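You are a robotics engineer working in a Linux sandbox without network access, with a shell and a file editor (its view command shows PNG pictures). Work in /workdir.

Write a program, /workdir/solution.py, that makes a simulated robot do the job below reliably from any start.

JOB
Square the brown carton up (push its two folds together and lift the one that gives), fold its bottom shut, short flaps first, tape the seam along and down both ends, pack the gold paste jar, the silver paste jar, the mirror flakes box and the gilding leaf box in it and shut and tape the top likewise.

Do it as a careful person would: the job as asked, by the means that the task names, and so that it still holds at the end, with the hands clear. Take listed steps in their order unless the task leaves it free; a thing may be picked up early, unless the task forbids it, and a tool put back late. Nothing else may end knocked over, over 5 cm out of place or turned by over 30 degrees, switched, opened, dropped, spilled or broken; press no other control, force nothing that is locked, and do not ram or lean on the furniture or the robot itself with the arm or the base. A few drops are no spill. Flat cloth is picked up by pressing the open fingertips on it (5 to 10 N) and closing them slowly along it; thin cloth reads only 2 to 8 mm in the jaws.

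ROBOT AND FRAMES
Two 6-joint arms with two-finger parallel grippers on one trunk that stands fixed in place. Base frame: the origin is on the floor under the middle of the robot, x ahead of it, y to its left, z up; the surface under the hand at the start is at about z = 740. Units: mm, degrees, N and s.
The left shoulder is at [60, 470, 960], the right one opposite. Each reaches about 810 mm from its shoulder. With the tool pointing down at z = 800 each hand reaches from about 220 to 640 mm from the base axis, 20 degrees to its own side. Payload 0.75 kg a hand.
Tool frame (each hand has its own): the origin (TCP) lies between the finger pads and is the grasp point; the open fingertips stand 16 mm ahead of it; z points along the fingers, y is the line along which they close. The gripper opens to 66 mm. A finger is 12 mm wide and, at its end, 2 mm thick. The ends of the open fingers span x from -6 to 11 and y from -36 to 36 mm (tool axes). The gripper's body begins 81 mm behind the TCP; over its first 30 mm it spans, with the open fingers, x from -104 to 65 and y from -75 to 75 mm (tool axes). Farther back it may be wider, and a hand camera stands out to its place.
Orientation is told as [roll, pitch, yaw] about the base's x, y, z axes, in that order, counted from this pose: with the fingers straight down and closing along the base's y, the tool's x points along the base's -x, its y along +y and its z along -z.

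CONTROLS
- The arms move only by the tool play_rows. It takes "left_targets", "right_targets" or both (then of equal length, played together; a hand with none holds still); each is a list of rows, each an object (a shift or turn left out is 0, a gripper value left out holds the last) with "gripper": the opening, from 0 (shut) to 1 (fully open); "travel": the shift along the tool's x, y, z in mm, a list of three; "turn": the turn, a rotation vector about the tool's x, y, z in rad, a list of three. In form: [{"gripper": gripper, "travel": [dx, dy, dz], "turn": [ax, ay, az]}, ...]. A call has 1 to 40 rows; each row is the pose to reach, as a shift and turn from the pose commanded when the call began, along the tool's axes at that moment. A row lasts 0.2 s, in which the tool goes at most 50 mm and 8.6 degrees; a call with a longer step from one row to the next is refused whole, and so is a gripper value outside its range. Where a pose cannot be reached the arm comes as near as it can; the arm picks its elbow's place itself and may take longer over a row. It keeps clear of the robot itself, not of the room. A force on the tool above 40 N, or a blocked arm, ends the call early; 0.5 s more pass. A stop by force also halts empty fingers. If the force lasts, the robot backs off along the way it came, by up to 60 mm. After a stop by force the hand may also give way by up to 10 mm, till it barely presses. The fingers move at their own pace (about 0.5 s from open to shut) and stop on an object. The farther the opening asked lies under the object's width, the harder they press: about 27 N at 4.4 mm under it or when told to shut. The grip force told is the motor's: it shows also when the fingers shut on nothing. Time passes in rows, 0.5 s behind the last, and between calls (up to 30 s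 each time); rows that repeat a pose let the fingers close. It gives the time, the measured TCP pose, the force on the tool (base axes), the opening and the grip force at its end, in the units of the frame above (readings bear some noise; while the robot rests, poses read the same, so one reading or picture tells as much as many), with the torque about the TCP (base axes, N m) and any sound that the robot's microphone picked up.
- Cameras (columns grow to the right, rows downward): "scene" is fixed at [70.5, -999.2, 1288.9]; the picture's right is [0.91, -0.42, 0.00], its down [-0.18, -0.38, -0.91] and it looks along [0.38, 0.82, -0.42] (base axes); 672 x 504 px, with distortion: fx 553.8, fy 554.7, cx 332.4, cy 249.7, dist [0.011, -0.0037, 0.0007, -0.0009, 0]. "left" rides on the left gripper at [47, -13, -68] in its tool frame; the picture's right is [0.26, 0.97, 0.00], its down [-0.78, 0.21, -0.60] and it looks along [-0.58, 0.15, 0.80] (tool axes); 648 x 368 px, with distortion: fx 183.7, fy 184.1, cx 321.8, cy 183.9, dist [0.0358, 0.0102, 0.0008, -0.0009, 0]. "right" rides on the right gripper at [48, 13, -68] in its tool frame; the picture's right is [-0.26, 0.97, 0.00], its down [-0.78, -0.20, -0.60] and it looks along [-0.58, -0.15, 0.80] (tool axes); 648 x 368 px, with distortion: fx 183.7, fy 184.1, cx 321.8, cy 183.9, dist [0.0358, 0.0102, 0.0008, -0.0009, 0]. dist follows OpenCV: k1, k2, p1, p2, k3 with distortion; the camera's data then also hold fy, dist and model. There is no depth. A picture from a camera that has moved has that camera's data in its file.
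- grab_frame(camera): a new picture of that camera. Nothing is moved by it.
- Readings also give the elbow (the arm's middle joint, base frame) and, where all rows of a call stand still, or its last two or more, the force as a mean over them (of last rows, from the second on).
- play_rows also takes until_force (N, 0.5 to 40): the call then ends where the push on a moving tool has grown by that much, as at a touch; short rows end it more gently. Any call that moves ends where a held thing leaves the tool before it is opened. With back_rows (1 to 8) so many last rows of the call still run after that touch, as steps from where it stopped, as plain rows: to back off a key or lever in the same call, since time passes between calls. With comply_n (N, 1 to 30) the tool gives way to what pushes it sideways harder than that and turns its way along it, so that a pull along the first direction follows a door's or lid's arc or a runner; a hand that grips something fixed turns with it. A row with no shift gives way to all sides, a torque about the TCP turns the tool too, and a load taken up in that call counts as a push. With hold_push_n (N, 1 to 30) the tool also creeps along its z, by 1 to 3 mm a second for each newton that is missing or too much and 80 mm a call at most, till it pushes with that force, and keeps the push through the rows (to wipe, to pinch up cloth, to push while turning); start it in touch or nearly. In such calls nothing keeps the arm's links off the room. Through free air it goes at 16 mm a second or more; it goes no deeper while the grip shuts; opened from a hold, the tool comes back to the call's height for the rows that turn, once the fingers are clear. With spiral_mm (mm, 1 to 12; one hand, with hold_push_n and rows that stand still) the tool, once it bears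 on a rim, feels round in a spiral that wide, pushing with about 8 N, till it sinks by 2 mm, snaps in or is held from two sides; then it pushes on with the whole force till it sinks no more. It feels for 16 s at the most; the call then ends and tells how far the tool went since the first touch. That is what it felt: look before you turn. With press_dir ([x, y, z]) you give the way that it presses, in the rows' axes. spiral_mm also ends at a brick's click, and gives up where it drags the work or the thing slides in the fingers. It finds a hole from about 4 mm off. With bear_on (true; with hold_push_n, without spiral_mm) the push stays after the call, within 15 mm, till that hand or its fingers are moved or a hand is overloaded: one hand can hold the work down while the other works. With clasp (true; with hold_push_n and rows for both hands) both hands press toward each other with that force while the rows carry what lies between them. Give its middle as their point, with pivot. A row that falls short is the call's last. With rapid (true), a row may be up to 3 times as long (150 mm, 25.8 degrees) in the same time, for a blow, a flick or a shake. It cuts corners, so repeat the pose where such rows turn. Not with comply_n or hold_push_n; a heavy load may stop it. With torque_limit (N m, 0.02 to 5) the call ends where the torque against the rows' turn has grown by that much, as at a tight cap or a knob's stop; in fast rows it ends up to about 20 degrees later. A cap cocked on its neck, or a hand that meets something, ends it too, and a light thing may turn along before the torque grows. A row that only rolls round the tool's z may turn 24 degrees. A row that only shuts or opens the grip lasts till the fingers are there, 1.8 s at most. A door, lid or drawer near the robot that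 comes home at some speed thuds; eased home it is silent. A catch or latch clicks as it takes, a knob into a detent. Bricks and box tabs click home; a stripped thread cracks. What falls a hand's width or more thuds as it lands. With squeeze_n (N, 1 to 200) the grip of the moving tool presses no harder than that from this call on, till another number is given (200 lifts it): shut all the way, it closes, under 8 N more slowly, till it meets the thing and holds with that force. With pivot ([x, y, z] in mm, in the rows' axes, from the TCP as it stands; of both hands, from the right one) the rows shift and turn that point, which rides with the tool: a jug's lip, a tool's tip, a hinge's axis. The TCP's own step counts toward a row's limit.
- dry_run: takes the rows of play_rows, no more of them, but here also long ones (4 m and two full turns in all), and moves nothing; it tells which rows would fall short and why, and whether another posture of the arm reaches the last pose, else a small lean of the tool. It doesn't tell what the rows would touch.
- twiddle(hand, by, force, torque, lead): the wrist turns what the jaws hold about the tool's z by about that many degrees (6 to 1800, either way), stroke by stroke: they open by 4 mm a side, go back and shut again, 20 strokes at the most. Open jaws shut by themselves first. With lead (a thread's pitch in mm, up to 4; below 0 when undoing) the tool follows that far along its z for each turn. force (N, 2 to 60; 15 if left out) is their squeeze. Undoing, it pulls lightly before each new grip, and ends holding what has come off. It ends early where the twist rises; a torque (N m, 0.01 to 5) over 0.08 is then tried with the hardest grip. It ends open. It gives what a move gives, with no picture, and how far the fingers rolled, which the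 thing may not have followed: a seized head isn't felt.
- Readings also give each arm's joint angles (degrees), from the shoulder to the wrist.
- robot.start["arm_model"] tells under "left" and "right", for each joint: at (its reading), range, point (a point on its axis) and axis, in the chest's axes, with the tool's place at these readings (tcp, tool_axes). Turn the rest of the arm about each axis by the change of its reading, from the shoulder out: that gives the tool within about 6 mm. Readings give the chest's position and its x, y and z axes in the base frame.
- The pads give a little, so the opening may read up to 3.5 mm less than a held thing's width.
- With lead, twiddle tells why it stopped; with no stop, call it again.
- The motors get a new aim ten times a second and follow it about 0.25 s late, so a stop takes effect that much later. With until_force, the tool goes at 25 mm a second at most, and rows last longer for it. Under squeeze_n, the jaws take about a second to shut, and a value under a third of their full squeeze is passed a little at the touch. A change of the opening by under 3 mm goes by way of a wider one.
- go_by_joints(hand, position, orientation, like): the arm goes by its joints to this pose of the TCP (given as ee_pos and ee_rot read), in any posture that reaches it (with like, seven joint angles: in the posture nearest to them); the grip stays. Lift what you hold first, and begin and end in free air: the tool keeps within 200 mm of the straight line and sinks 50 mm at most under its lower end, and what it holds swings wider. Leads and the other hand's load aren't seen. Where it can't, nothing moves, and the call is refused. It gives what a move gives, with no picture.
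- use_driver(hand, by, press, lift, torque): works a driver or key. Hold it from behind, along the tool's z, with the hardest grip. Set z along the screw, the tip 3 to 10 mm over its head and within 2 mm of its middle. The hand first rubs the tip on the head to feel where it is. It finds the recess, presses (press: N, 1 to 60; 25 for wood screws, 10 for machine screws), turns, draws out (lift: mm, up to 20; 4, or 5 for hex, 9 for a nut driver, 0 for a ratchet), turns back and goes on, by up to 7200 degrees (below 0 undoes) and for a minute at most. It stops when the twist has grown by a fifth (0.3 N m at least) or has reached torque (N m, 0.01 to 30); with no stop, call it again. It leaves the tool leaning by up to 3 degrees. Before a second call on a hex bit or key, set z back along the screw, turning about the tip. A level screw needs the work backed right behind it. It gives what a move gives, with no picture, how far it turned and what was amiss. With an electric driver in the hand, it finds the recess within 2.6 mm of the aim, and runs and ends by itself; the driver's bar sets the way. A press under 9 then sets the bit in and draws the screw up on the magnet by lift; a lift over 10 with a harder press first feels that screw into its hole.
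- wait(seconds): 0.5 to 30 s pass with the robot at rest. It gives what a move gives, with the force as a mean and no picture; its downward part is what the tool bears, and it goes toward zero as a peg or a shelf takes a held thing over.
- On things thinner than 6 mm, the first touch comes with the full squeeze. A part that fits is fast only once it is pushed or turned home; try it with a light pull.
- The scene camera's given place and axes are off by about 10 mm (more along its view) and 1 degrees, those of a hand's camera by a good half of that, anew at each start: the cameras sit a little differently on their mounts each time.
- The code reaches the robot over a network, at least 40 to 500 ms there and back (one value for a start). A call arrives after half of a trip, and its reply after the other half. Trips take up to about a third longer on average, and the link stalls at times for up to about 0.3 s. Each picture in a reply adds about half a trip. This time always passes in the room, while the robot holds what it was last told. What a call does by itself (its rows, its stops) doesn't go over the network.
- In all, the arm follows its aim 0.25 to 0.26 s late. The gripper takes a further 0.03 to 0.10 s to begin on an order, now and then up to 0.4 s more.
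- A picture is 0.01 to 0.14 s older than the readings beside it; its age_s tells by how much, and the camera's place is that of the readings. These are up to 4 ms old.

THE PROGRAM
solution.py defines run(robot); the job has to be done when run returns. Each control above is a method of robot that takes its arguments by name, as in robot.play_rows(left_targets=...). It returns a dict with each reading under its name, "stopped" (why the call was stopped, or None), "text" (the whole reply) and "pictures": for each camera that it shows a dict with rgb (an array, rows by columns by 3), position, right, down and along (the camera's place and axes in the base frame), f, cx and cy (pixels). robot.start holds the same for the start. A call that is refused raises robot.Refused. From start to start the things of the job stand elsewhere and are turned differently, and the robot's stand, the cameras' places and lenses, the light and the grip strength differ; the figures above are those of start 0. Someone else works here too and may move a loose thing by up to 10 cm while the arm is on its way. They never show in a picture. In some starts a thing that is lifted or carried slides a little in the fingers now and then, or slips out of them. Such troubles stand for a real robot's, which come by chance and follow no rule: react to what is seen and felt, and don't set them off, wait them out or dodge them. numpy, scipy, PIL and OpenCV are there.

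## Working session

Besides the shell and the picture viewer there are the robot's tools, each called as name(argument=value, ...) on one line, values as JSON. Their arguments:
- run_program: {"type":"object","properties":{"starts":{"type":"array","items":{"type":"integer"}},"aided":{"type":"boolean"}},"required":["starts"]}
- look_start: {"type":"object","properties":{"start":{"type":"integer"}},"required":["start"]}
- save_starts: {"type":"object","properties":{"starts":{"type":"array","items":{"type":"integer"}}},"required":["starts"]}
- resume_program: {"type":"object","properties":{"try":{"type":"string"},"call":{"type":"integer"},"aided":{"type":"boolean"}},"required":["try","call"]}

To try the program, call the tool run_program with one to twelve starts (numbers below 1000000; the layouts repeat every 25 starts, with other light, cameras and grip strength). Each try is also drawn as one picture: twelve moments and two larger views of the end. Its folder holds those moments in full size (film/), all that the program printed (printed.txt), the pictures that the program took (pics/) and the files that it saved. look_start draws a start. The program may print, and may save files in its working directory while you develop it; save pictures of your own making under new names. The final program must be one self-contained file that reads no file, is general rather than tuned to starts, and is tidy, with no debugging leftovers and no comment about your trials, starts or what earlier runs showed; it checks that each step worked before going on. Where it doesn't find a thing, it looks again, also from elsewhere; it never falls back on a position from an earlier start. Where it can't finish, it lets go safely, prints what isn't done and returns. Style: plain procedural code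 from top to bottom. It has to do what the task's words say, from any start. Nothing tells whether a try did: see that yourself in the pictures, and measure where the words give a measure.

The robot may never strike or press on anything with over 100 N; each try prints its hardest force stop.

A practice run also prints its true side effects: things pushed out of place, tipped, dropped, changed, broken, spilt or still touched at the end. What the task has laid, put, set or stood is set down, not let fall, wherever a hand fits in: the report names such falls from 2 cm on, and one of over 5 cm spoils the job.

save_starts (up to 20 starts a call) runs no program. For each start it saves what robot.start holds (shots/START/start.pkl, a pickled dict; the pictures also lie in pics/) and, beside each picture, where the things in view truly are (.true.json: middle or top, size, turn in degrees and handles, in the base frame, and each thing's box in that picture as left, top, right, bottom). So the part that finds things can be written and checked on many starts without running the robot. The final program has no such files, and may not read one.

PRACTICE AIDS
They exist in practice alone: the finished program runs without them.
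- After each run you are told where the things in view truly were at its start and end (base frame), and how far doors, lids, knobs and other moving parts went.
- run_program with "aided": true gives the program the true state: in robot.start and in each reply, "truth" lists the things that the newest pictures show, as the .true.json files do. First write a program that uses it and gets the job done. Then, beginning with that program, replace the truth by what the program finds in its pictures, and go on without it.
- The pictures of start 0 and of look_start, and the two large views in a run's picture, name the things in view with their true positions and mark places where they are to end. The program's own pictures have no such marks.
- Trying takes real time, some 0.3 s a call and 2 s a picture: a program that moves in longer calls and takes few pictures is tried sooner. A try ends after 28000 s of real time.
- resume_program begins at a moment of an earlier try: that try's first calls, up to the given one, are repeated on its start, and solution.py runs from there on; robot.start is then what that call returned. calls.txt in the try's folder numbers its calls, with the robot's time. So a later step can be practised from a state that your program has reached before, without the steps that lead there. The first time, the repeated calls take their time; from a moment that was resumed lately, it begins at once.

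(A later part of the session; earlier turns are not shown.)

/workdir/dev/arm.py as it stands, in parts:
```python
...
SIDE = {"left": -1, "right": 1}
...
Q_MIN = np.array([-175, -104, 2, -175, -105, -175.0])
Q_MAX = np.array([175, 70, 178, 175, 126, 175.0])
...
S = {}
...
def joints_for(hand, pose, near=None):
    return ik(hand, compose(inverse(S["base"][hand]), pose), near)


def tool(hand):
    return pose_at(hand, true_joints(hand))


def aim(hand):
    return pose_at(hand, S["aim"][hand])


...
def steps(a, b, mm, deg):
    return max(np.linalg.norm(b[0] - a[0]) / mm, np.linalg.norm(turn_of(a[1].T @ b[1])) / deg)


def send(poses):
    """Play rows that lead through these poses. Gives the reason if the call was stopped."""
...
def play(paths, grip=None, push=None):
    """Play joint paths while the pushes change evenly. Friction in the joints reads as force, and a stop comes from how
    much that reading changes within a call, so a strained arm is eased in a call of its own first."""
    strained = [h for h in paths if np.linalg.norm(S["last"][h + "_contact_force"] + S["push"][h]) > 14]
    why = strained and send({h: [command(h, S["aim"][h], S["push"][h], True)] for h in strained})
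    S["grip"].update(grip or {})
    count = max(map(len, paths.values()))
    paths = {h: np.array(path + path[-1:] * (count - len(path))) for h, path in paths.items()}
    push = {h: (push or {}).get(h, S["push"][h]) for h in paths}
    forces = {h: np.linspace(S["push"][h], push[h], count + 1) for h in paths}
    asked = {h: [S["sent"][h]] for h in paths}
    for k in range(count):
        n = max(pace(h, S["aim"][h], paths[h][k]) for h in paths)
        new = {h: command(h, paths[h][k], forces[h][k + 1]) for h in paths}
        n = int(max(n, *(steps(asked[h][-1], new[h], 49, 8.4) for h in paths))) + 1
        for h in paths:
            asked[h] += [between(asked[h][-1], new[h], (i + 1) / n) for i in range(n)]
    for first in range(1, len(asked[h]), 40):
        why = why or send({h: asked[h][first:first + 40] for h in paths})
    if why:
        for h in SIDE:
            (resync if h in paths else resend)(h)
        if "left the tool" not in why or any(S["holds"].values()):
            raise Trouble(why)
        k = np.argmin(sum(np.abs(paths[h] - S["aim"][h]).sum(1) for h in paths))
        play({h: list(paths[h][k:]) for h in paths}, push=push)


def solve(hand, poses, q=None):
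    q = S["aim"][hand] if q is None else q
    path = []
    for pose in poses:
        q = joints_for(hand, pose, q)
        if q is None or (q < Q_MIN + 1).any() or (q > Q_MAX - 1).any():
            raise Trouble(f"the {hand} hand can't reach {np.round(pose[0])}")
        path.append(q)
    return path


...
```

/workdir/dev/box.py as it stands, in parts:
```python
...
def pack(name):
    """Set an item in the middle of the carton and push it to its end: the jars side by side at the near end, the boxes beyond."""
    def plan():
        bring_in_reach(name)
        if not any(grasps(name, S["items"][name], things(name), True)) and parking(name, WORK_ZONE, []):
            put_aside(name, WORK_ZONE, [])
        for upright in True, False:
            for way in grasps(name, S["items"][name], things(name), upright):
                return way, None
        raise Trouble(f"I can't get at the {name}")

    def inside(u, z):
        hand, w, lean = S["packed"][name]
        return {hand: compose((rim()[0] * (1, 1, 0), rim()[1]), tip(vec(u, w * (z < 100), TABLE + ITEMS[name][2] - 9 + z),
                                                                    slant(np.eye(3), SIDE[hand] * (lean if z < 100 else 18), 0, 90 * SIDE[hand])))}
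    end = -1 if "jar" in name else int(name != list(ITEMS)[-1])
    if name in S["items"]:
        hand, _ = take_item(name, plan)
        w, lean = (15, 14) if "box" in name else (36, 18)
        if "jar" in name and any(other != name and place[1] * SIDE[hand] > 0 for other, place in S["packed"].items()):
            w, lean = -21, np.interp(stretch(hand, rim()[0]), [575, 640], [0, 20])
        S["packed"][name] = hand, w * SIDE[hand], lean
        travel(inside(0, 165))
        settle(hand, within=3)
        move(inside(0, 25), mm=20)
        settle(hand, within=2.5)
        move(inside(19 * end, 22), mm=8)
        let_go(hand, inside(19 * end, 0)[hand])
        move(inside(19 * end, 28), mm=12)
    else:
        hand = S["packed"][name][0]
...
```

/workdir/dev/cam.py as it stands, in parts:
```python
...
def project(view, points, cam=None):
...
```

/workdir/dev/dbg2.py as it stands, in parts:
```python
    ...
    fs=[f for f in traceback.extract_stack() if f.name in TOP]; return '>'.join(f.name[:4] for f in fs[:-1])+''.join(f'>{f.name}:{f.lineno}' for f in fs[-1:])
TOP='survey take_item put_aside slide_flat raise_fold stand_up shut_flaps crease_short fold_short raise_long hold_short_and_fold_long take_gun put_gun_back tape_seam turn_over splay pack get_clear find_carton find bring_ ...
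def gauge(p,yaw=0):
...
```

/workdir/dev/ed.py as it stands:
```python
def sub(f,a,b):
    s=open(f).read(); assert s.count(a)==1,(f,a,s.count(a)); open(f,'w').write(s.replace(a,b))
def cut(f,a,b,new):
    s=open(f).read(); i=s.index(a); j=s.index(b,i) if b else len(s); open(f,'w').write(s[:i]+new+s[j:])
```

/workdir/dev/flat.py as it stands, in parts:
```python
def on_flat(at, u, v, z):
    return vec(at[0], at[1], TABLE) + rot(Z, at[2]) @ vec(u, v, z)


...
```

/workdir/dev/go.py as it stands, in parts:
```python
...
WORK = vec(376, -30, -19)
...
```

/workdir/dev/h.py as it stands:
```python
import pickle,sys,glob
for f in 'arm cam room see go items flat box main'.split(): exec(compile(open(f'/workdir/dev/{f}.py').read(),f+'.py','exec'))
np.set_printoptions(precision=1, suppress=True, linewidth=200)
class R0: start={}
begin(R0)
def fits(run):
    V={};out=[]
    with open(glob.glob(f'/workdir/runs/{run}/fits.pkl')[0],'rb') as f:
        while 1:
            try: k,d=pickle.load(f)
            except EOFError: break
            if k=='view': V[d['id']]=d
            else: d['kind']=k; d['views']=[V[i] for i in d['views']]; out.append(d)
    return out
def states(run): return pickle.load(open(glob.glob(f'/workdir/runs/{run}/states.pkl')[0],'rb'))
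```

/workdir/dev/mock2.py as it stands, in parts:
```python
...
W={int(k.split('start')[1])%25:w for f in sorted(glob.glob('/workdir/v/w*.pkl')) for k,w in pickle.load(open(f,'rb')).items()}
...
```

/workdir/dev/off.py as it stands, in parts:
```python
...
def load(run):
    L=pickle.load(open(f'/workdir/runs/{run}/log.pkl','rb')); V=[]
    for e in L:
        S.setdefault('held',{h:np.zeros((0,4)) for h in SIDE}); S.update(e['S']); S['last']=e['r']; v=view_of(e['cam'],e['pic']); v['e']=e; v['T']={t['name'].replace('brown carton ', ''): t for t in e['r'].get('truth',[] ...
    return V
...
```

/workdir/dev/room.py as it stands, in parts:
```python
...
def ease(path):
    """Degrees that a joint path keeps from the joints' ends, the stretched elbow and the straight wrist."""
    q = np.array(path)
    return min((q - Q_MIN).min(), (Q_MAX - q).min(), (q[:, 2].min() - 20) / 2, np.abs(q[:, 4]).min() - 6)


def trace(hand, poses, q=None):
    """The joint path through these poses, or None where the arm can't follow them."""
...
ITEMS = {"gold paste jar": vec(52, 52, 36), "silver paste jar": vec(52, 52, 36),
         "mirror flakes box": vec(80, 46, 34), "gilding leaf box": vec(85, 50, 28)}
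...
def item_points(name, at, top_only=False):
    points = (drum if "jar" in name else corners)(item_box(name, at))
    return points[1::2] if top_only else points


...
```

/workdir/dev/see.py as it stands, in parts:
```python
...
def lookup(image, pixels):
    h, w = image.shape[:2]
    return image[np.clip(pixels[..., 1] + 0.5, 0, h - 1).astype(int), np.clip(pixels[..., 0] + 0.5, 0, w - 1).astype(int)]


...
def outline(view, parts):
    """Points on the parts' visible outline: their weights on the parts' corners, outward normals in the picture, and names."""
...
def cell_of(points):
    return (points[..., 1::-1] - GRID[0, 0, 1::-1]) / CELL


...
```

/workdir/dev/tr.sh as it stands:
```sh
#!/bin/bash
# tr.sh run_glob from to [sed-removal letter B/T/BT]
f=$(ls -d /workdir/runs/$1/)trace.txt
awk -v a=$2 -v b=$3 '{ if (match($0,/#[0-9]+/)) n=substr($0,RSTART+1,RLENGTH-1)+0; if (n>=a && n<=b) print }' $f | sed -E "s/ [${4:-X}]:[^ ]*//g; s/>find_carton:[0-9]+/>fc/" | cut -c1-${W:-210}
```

```bash
cd /workdir/dev && cat > t10.py <<'E'
import sys; sys.argv=['x']
exec(open('mock2.py').read().split("if __name__")[0])
for n in sorted(W)[:25]:
    us=np.arange(-260,400,5); r=[lookup(W[n]['room'],cell_of(np.array([on_flat(WORK,u,w,0) for u in us]))) for w in(-70,0,70)]
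    print(n,[int(us[(a>0).argmax()]) for a in r],end='; ')
E
python3 t10.py; echo; grep -E 'take_item' ../runs/056_start124/trace.txt | grep -v '>>' | sed -n '36,44p' | sed -E 's/ C\[.*//' ; python3 - <<'E'
import json,glob
f=sorted(glob.glob('/workdir/shots/24/pics/*scene*.true.json'))[0]
for t in json.load(open(f)):
    if 'jar' in t['name'] or 'table' in t['name']: print(t)
E
```

```text
0 [-130, -155, -180]; 1 [-130, -155, -180]; 2 [-125, -150, -175]; 3 [-80, -100, -125]; 4 [-130, -155, -180]; 5 [-135, -155, -180]; 6 [-175, -195, -220]; 7 [-125, -150, -175]; 8 [-120, -145, -170]; 9 [-130, -155, -180]; 10 [-125, -150, -175]; 11 [-135, -160, -185]; 12 [-70, -95, -120]; 13 [-120, -145, -170]; 14 [-135, -155, -180]; 15 [-125, -150, -175]; 16 [-130, -155, -180]; 17 [-80, -100, -125]; 18 [-80, -100, -125]; 19 [-130, -155, -180]; 20 [-125, -150, -175]; 21 [-130, -155, -180]; 22 [-65, -90, -115]; 23 [-125, -150, -175]; 24 [-25, -50, -75]; 
#558 1006s pack>take_item:1064 L[599 210 801]e[1 -2 1]F[-3 1 2]w65.9 q63
#560 1008s pack>take_item:1066 L[601 208 769]e[1 0 1]F[-11 5 2]w65.9 q62
#561 1010s pack>take_item:1067 L[601 207 769]e[1 -1 0]F[-7 4 2]w48.1 q62
#562 1012s pack>take_item:1076 L[595 216 838]e[1 -1 0]F[10 -5 -2]w48.1 q64
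#589 1063s pack>take_item:1056 L[596 216 831]e[2 0 -1]F[-11 5 0]w65.9 q64 R[313 -369 1033]e[3 1 3]F[-6 -2 -3]w65.7 q112
#591 1064s pack>take_item:1063 L[598 211 800]e[1 0 0]F[-12 5 2]w65.9 q62
#593 1066s pack>take_item:1066 L[600 208 769]e[0 1 1]F[-8 4 2]w65.9 q62
#594 1068s pack>take_item:1067 L[600 207 769]e[1 0 0]F[-7 4 2]w48.1 q61
#595 1069s pack>take_item:1076 L[595 216 838]e[1 0 0]F[12 -5 -3]w48.1 q64Traceback (most recent call last):
  File "<stdin>", line 4, in <module>
TypeError: string indices must be integers, not 'str'
```

```bash
cd /workdir/dev && python3 -c "
import cv2,numpy as np,glob
fs=sorted(glob.glob('/workdir/runs/056_start124/s*_scene.jpg')); a=[f for f in fs if 449<int(f.split('/s')[-1][:3])<487]
cv2.imwrite('/workdir/v/a.png',np.hstack([cv2.resize(cv2.imread(f)[130:400,150:520],None,fx=1.5,fy=1.5) for f in (a[0],a[-1])]))"
```

```text
(no output)
```

View /workdir/v/a.png

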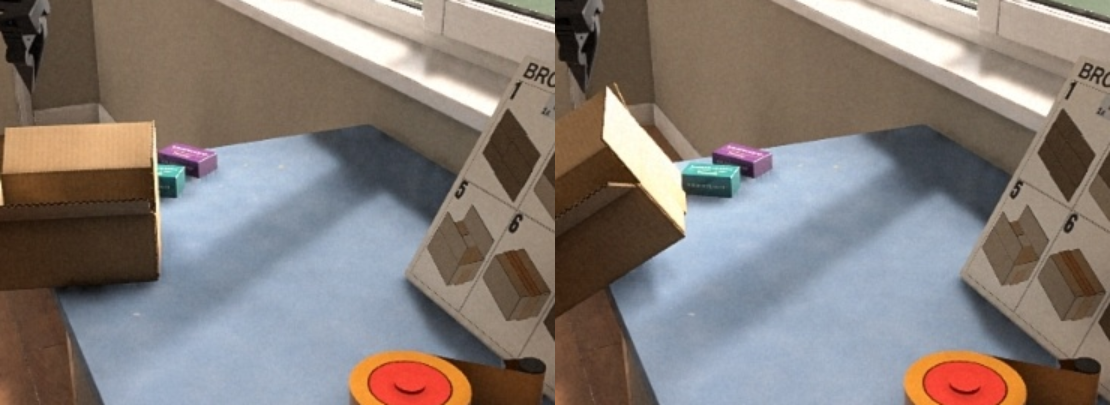

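```bash
cd /workdir/dev && python3 - <<'E'
exec(open('ed.py').read())
sub('box.py','the jars side by side at the near end, the boxes beyond."""','''the heavy jars side by side at the far end, since
    the near one may overhang the table, and the boxes before them."""''')
sub('box.py','end = -1 if "jar" in name else int(name != list(ITEMS)[-1])','end = 1 if "jar" in name else -int(name != list(ITEMS)[-1])')
sub('box.py','''        S["packed"][name] = hand, w * SIDE[hand], lean
''','''        for more in 0, 3, 6, 9, 12:
            S["packed"][name] = hand, w * SIDE[hand], lean + more
            path = trace(hand, [inside(u, 0)[hand] for u in (-19, 19)])
            if path and ease(path) > 2:
                break
''')
sub('arm.py','''        why = why or send({h: asked[h][first:first + 40] for h in paths})
''','''        why = why or send({h: asked[h][first:first + 40] for h in paths})
    if not why and any(steps(tool(h), aim(h), 45, 14) > 1 for h in paths):
        why = "a hand didn't get where it was sent"
''')
sub('arm.py','''        q = joints_for(hand, pose, q)
        if q is None or (q < Q_MIN + 1).any() or (q > Q_MAX - 1).any():''','''        q, before = joints_for(hand, pose, q), q
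        if q is None or (q < Q_MIN + 1).any() or (q > Q_MAX - 1).any() or np.abs(q - before).max() > 45:''')
sub('dbg2.py',"TOP='survey","TOP='drag survey")
E
for r in 115 137 118 123; do echo -- $r; grep -E '(gil|mir) .*pack' ../runs/056_start$r/out.txt | awk -v r=$r '(r==118)==($2=="mir")' | sed -E 's/pack[a-z_>]*//' | head -12; done; cat ../runs/05[56]*/out.txt | grep -E 'fit .*find_carton' | awk '{n=$1; match($0,/sh[0-9.]+/); s=substr($0,RSTART+2,4)+0; if(n!=p){if(p)print b; b=0} if(s>b)b=s; p=n}' | sort -n | awk '{k=int($1*20)/20; c[k]++} END{for(k in c) print k":"c[k]}' | sort -n | tr '\n' ' '
```

```text
-- 115
  #445 gil :937 [602 -20 167] moved[-1 3 1] sh0.89 err[0 2 1]
  #453 gil :937 [603 8 152] moved[8 -39 -13] sh0.19 err[3 4 -24]
  #457 gil :942 [605 -6 177] moved[0 0 0] sh0.26 err[6 -10 1]
  #461 gil :942 [604 4 158] moved[0 0 0] sh0.23 err[5 0 -19]
  #466 gil :942 [609 7 194] moved[0 0 0] sh0.29 err[10 3 17]
  #471 gil :942 [611 -2 177] moved[0 0 0] sh0.42 err[11 -6 0]
  #473 gil :937 [618 -12 177] moved[8 -10 0] sh0.45 err[19 -16 0]
  #476 gil :937 [647 26 177] moved[29 38 0] sh0.37 err[48 22 0]
  #481 gil :942 [611 -4 358] moved[0 0 0] sh0.30 err[11 -8 2]
  #485 gil :942 [606 6 195] moved[0 0 0] sh0.21 err[7 2 19]
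  #489 gil :942 [607 6 194] moved[0 0 0] sh0.29 err[8 2 17]
  #494 gil :942 [611 -2 177] moved[0 0 0] sh0.45 err[11 -6 0]
-- 137
  #397 gil :937 [608 42 72] moved[-5 1 0] sh0.91 err[-2 6 0]
  #400 gil :937 [608 42 72] moved[0 0 0] sh0.89 err[-2 6 0]
  #407 gil :937 [550 83 71] moved[-3 -2 -1] sh0.85 err[-3 5 0]
  #409 gil :937 [550 87 71] moved[0 5 0] sh0.74 err[-2 9 0]
  #412 gil :937 [550 88 71] moved[0 0 0] sh0.86 err[-2 10 0]
-- 118
  #553 mir :937 [620 -157 112] moved[1 -1 -1] sh0.72 err[3 0 -1]
  #561 mir :937 [566 -184 117] moved[8 6 4] sh0.70 err[1 1 1]
  #563 mir :937 [564 -185 116] moved[-2 -1 -1] sh0.69 err[-1 1 0]
  #568 mir :937 [565 -184 116] moved[1 0 0] sh0.48 err[0 1 0]
-- 123
  #435 gil :937 [654 -149 125] moved[-2 1 0] sh0.90 err[0 1 0]
  #441 gil :937 [598 -179 123] moved[5 3 -2] sh0.90 err[0 1 0]
  #443 gil :937 [599 -179 123] moved[0 0 0] sh0.93 err[0 1 0]
  #445 gil :937 [598 -180 123] moved[0 0 0] sh0.91 err[0 1 0]
0.3:4 0.35:11 0.4:7 0.45:7 0.5:7 0.55:5 0.6:3 0.65:15 0.7:40 0.75:19 0.8:45 0.85:64 0.9:62 0.95:18 
```

```bash
cd /workdir/dev && ./tr.sh 056_start115 444 452 BT | sed -E 's/ C\[.*//; s/ R\[.*//' | grep -v '>>'; echo; grep -E 'gol ' ../runs/056_start118/out.txt | sed -E 's/pack[a-z_>]*//' | sed -n '4,12p'; n=$(grep -m1 'pack the gold' ../runs/056_start118/out.txt | sed -E 's/== #([0-9]+).*/\1/'); ./tr.sh 056_start118 $((n+1)) $((n+16)) BT | grep -v '>>' | sed -E 's/ C\[.*//' | cut -c1-120
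```

```text
#444 738s pack>take_item:1054 L[603 -15 827]e[1 0 3]F[2 -2 2]w66.0 q42
#446 740s pack>take_item:1054 L[603 -13 796]e[1 1 2]F[-12 8 3]w10.4 q42
#447 741s pack>take_item:1054 L[604 -14 797]e[2 1 3]F[-2 1 -1]w10.4 q41
#448 743s pack>take_item:1054 L[603 -14 785]e[1 1 1]F[-11 7 8]w10.2 q41
#449 748s pack>take_item:1054 L[591 55 769]e[-5 3 -16]F[14 -9 -6]w10.4 q49
#450 749s pack>take_item:1054 L[590 56 769]e[-6 4 -16]F[-5 3 -1]w10.4 q50
#451 750s pack>take_item:1054 L[594 53 798]e[-1 1 -2]F[7 -3 -4]w10.4 q50
#452 752s pack>take_item:1054 L[595 52 837]e[0 0 2]F[-1 0 -5]w66.0 q49

  #76 gol slid>put_>find:937 [668 -338 -4] moved[8 2 -16] sh0.37 err[8 3 0]
  #79 gol slid>put_>find:942 [741 -514 18] moved[0 0 0] sh0.57 err[81 -172 0]
  #325 gol :937 [739 -505 5] moved[-1 9 -13] sh0.24 err[80 -163 0]
  #329 gol :942 [660 -339 -6] moved[0 0 0] sh0.86 err[0 2 0]
  #331 gol :937 [667 -339 -16] moved[7 1 -10] sh0.33 err[7 3 0]
  #334 gol :942 [741 -513 16] moved[0 0 0] sh0.52 err[82 -171 0]
  #336 gol :937 [740 -504 3] moved[-1 9 -13] sh0.25 err[80 -162 0]
  #339 gol :942 [660 -339 9] moved[0 0 0] sh0.86 err[1 2 0]
  #341 gol :937 [667 -338 17] moved[7 1 8] sh0.37 err[8 4 0]
#324 509s pack>take_item:1056 L[311 369 1029]e[1 -1 -1]F[4 -4 0]w65.9 q113 R[722 -513 839]e[1 0 0]F[-14 2 0]w65.6 q51
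#326 510s pack>take>find:941 R[721 -513 840]e[1 -1 1]F[-2 -1 -2]w65.6 q50
#327 512s pack>take>find:941 R[642 -475 1014]e[3 -2 0]F[1 0 -3]w65.6 q40
#330 515s pack>take_item:1056 L[310 370 1029]e[0 0 -1]F[5 -2 0]w65.9 q113 R[649 -342 840]e[1 0 0]F[2 1 2]w65.6 q63
#332 517s pack>take>find:941 R[553 -330 1017]e[3 -1 2]F[10 3 2]w65.6 q70
#335 520s pack>take_item:1056 L[309 370 1029]e[-1 0 -1]F[3 -2 0]w65.9 q113 R[721 -512 840]e[0 -1 1]F[-13 1 1]w65.6 q50
#337 523s pack>take>find:941 R[639 -472 1016]e[0 0 1]F[-2 -1 -4]w65.6 q41
```

```bash
cd /workdir/dev && cat > t12.py <<'E'
exec(open('h.py').read())
ims=[]
for d in fits(sys.argv[1]):
    if d['kind']=='item' and d['n'] in map(int,sys.argv[2:]):
        S.update(d['S']); name=d['args'][0]; v=[v for v in d['views'] if v['name']!='scene'][-1]; im=cv2.resize(v['rgb'][...,::-1],None,fx=2,fy=2)
        for at,c in (d['true'],(0,255,0)),(d['r'][0],(0,0,255)):
            P_=item_points(name,at); w,_,_=outline(v,[(name,P_)])
            for p in project(v,w@P_): cv2.circle(im,tuple(map(int,2*p+.5)),1,c,-1)
        ims.append(im[60:500,360:940])
cv2.imwrite('../v/a.png',np.hstack(ims))
E
python3 t12.py 056_start118 331 334
```

```text
(no output)
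```

View /workdir/v/a.png

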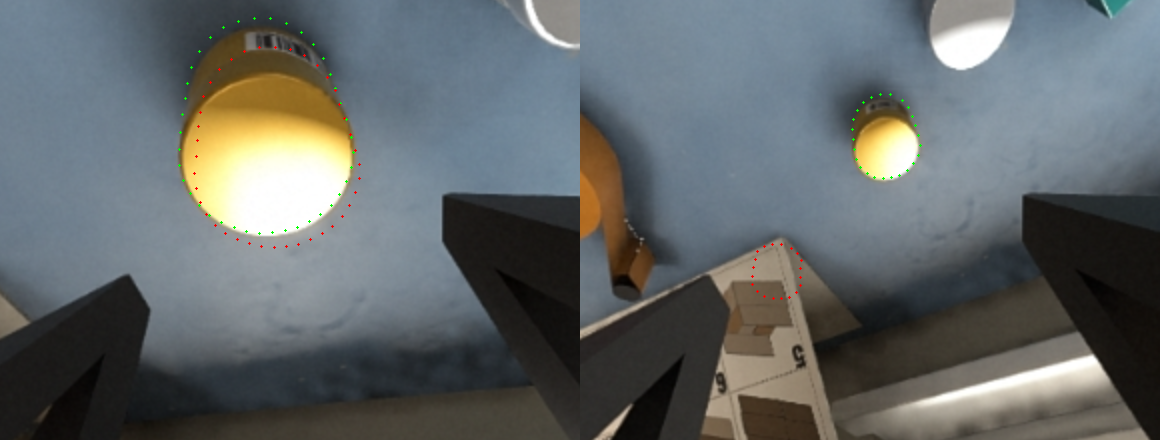

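```bash
cd /workdir/dev; wc -l arm.py cam.py room.py see.py go.py items.py flat.py box.py main.py dbg2.py; cat items.py
```

```text
  312 arm.py
   46 cam.py
  133 room.py
  311 see.py
  209 go.py
  181 items.py
  206 flat.py
  451 box.py
   46 main.py
  136 dbg2.py
 2031 total


def zone(at, u0, u1, half):
    return block((vec(at[0], at[1], TABLE), rot(Z, at[2])), (u0 + u1) / 2 * X, ((u1 - u0) / 2, half, 1))


WORK_ZONE = [zone(WORK, -118, 118, 88), zone(WORK, -175, 190, 42)]
OPEN_CARTON = carton_boxes("upright", np.r_[WORK, 90, 0, 0, -55, -55])


def fits_in(hand, pose, boxes, gap=6):
    """Whether the open hand can come down to this pose and leave it again."""
    path = trace(hand, [pose, away(pose, 70)])
    return bool(path) and ease(path) > 2.5 and min(clearance(hand, path, boxes + [STAND]), clearance(hand, path, [TABLE_TOP], first=12)) > gap


def grasp_pose(name, at, heading, lean, side):
    R = rot(Z, heading) @ rot(X, side) @ rot(Y, -lean) @ DOWN
    return tip(vec(at[0], at[1], TABLE + max(ITEMS[name][2] - 16, 4 + 0.58 * abs(side))), R)


def grasps(name, at, boxes, packing, gap=6):
    """The ways to take hold of an item, best first: hand, heading, lean and sideways lean."""
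    ways = []
    for hand in (hand for hand in BOTH if stretch(hand, at) < 760):
        ahead = bearing(hand, at)
        headings = [(ahead + turn, 0) for turn in range(-140, 141, 20)] if "jar" in name else [
            (at[2] + turn + off, off) for turn in (0, 180) for off in (0, -14, 14)]
        for (heading, off), lean, side in product(headings, (10, 18, 28) if packing else (-15, 0, 10, 18, 28, 42), (0, -7, 7)):
            turn = abs(wrap(heading - ahead))
            cost = abs(lean - 15) + 3 * abs(side) + 3 * abs(off) + turn / 6 + max(turn - 80, 0) / 2 + stretch(hand, at) / 10
            ways.append((cost, hand, heading, lean, side))
    return (way[1:] for way in sorted(ways) if fits_in(way[1], grasp_pose(name, at, *way[2:]), boxes, gap))


def still_there(name, hand):
    before = S["items"][name]
    find_item(name, look(hand))
    return np.linalg.norm(S["items"][name][:2] - before[:2]) < 5


def take_item(name, plan):
    """Pick an item up. plan gives the grasp, and whatever goes with it, for where the item is."""
    for _ in range(6):
        way, rest = plan()
        hand, before = way[0], S["items"][name]
        travel({OTHER[hand]: REST[OTHER[hand]], hand: away(grasp_pose(name, before, *way[1:]), 65)}, {hand: 1})
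        find_item(name, look(hand))
        at = S["items"][name]
        turn = wrap(at[2] - before[2], 180) * ("box" in name)
        pose = grasp_pose(name, at, way[1] + turn, *way[2:])
        if steps(aim(hand), away(pose, 65), 10, 8) > 1 or not trace(hand, [pose]):
            continue
        move({hand: away(pose, 32)}, mm=15)
        settle(hand, within=2.5)
        if still_there(name, hand) and steps(aim(hand), pose, 35, 1) < 1:
            move({hand: pose}, mm=10)
            if tool(hand)[0][2] - pose[0][2] < 8 and -9 < jaws(hand, 0) - ITEMS[name][1] < 6:
                break
            jaws(hand, 1)
            move({hand: away(pose, 65)}, mm=20)
            find_item(name, look(hand))
    else:
        raise Trouble(f"I didn't get hold of the {name}")
    S["holds"][hand], S["held"][hand] = name, np.array([(3.5, 0, 16, ITEMS[name][0] / 2 + 2)])
    S["home"] = hand, name, S["items"].pop(name), pose
    move({hand: away(pose, 70)}, mm=20)
    return hand, rest


def plan_drag(name):
    """A hand, and its poses with the fingertips on the item, that draw the item to where it can be grasped."""
    at, boxes = S["items"][name], things(name)
    hands = sorted(BOTH, key=lambda hand: stretch(hand, at))
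    for packing, far, turn, hand in product((True, False), (70, 110, 150, 200), sorted(range(-160, 161, 20), key=abs), hands):
        places = np.linspace(at, at - far * vec(*cs(bearing(hand, at) + turn), 0), 9)
        rims = np.array([item_points(name, place) for place in places])
        gaps = np.min([plan_gap(rims, on_table(boxes)), lookup(S["clutter"], cell_of(rims)), lookup(S["room"], cell_of(rims))], (0, 2))
        if gaps[1:].min() < min(gaps[0], 8) - 1 or not all(any(grasps(name, place, boxes, packing)) for place in places[-2:]):
            continue
        points = np.array([vec(*p[:2] - 7 * ramp(stretch(hand, p), 735, 760) * vec(*cs(bearing(hand, p))), TABLE + ITEMS[name][2]) for p in places])
        leans = np.interp(stretch(hand, points), [450, 600, 700, 765], [0, 14, 39, 58])
        for side, more, heading in product((0, -15, 15), (0, 12, -12, 25), (0, 30, -30, 70, -70)):
            poses = [tip(p, slant(rot(Z, bearing(hand, p)), side, -lean - more, heading), (8, 0, 16)) for p, lean in zip(points, leans)]
            path = trace(hand, [up(poses[0], 40), *poses, up(poses[-1], 40)])
            if path and ease(path) > 1 and clearance(hand, path, boxes + [STAND, TABLE_TOP], 10) > 4:
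                return hand, poses, places[-1]
    raise Trouble(f"I can't get at the {name}")


def drag(name):
    hand, poses, to = plan_drag(name)
    travel({OTHER[hand]: REST[OTHER[hand]], hand: up(poses[0], 40)}, {hand: 1})
    if still_there(name, hand) and steps(aim(hand), poses[0], 43, 1) < 1:
        move({hand: up(poses[0], 10)}, mm=8, grip={hand: 0.15})
        move({hand: poses[0]}, mm=3, push={hand: -7 * Z})
        play({hand: solve(hand, [between(a, b, t) for a, b in zip(poses, poses[1:]) for t in (0.33, 0.67, 1)])})
        move({hand: up(poses[-1], 15)}, mm=5, push={hand: 0 * Z})
        move({hand: up(poses[-1], 50)}, grip={hand: 1})
        S["items"][name] = to
        find_item(name, look(hand))


def bring_in_reach(name):
    for _ in range(4):
        if not any(grasps(name, S["items"][name], things(name), False)):
            drag(name)


def let_go(hand, pose):
    """Lower the held item to this pose and open the fingers."""
    name = S["holds"][hand]
    if width(hand) < 25:
        raise Trouble(f"the {name} has slipped from the fingers")
    move({hand: pose}, mm=5)
    jaws(hand, (ITEMS[name][1] + 13) / 66)
    S["holds"][hand], S["held"][hand] = None, NOTHING


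def parking(name, now, later):
    """The cheapest grasp and free place to put an item aside: outside the zones needed now and, if it can be, later."""
    at, boxes, found = S["items"][name], things(name), []
    for hand in BOTH:
        way = next((way for way in grasps(name, at, boxes, False) if way[0] == hand), None)
        cells = GRID[::2, ::2][stretch(hand, GRID[::2, ::2]) < 665]
        spots = np.vstack([np.c_[cells[:, :2], bearing(hand, cells.T) + turn] for turn in (0, -25, 25, -50, 50)])
        half = 20 * ("box" in name) * np.c_[np.transpose(cs(spots[:, 2])), 0 * spots[:, 2]]
        ends = np.stack([spots - half, spots + half])
        free = ((lookup(S["room"], cell_of(ends)) > 28) & (lookup(S["clutter"], cell_of(ends)) > 65) & (plan_gap(ends, now) > 42)
                & (plan_gap(ends, boxes) > 46) & (plan_gap(ends, gun_boxes(gun_on_table(S["gun"]))) > 100)).all(0)
        cost = (np.linalg.norm(spots[:, :2] - at[:2], axis=1) + 2000 * (plan_gap(ends, later) < 42).any(0)
                + 3 * np.maximum(np.abs(stretch(hand, spots) - 450) - 120, 0) + 2 * np.abs(spots[:, 2] - bearing(hand, spots.T)))
        order = np.flatnonzero(free & bool(way))[np.argsort(cost[free & bool(way)])]
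        for k in np.r_[order[:300], order[300::20]]:
            spot = spots[k]
            if fits_in(hand, grasp_pose(name, spot, spot[2], *way[2:]), boxes, 10) and (
                    cost[k] > 2000 or fits_in(hand, grasp_pose(name, spot, spot[2], 24, 0), OPEN_CARTON, 15)):
                found.append((cost[k] + 4 * way[2] + 6 * abs(way[3]), way, spot))
                break
    return min(found, key=lambda f: f[0], default=None)


def put_aside(name, now, later):
    def plan():
        bring_in_reach(name)
        found = parking(name, now, later)
        if not found:
            raise Trouble(f"there is no room to put the {name} aside")
        _, way, to = found
        return way, (to, grasp_pose(name, to, to[2], *way[2:]))
    hand, (to, pose) = take_item(name, plan)
    travel({hand: away(pose, 70)})
    move({hand: away(pose, 18)}, mm=20)
    settle(hand, within=3)
    let_go(hand, pose)
    S["items"][name] = to
    move({hand: away(pose, 65)}, mm=20)
    find_item(name, look(hand))


def in_the_way(zones):
    return [name for name, at in S["items"].items() if plan_gap(np.vstack([item_points(name, at), at]), zones).min() < 4]


def make_room(now, later):
    """Move the items out of the zones needed now. Those that will be in the way later, or hard to pack, go too if there is
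    a place where they can stay; the ones farthest from the right hand have the least choice and go first."""
    for _ in range(9):
        urgent = in_the_way(now)
        awkward = [n for n, at in S["items"].items() if n in in_the_way(later) or not any(grasps(n, at, OPEN_CARTON, True, 12))]
        for name in sorted(set(urgent + awkward), key=lambda n: -stretch("right", S["items"][n])):
            found = parking(name, now, later)
            if found and (name in urgent or found[0] < 2000):
                break
        else:
            if not urgent:
                return
            name = urgent[0]
        put_aside(name, now, later)
    if in_the_way(now):
        raise Trouble("I can't make room on the table")
```

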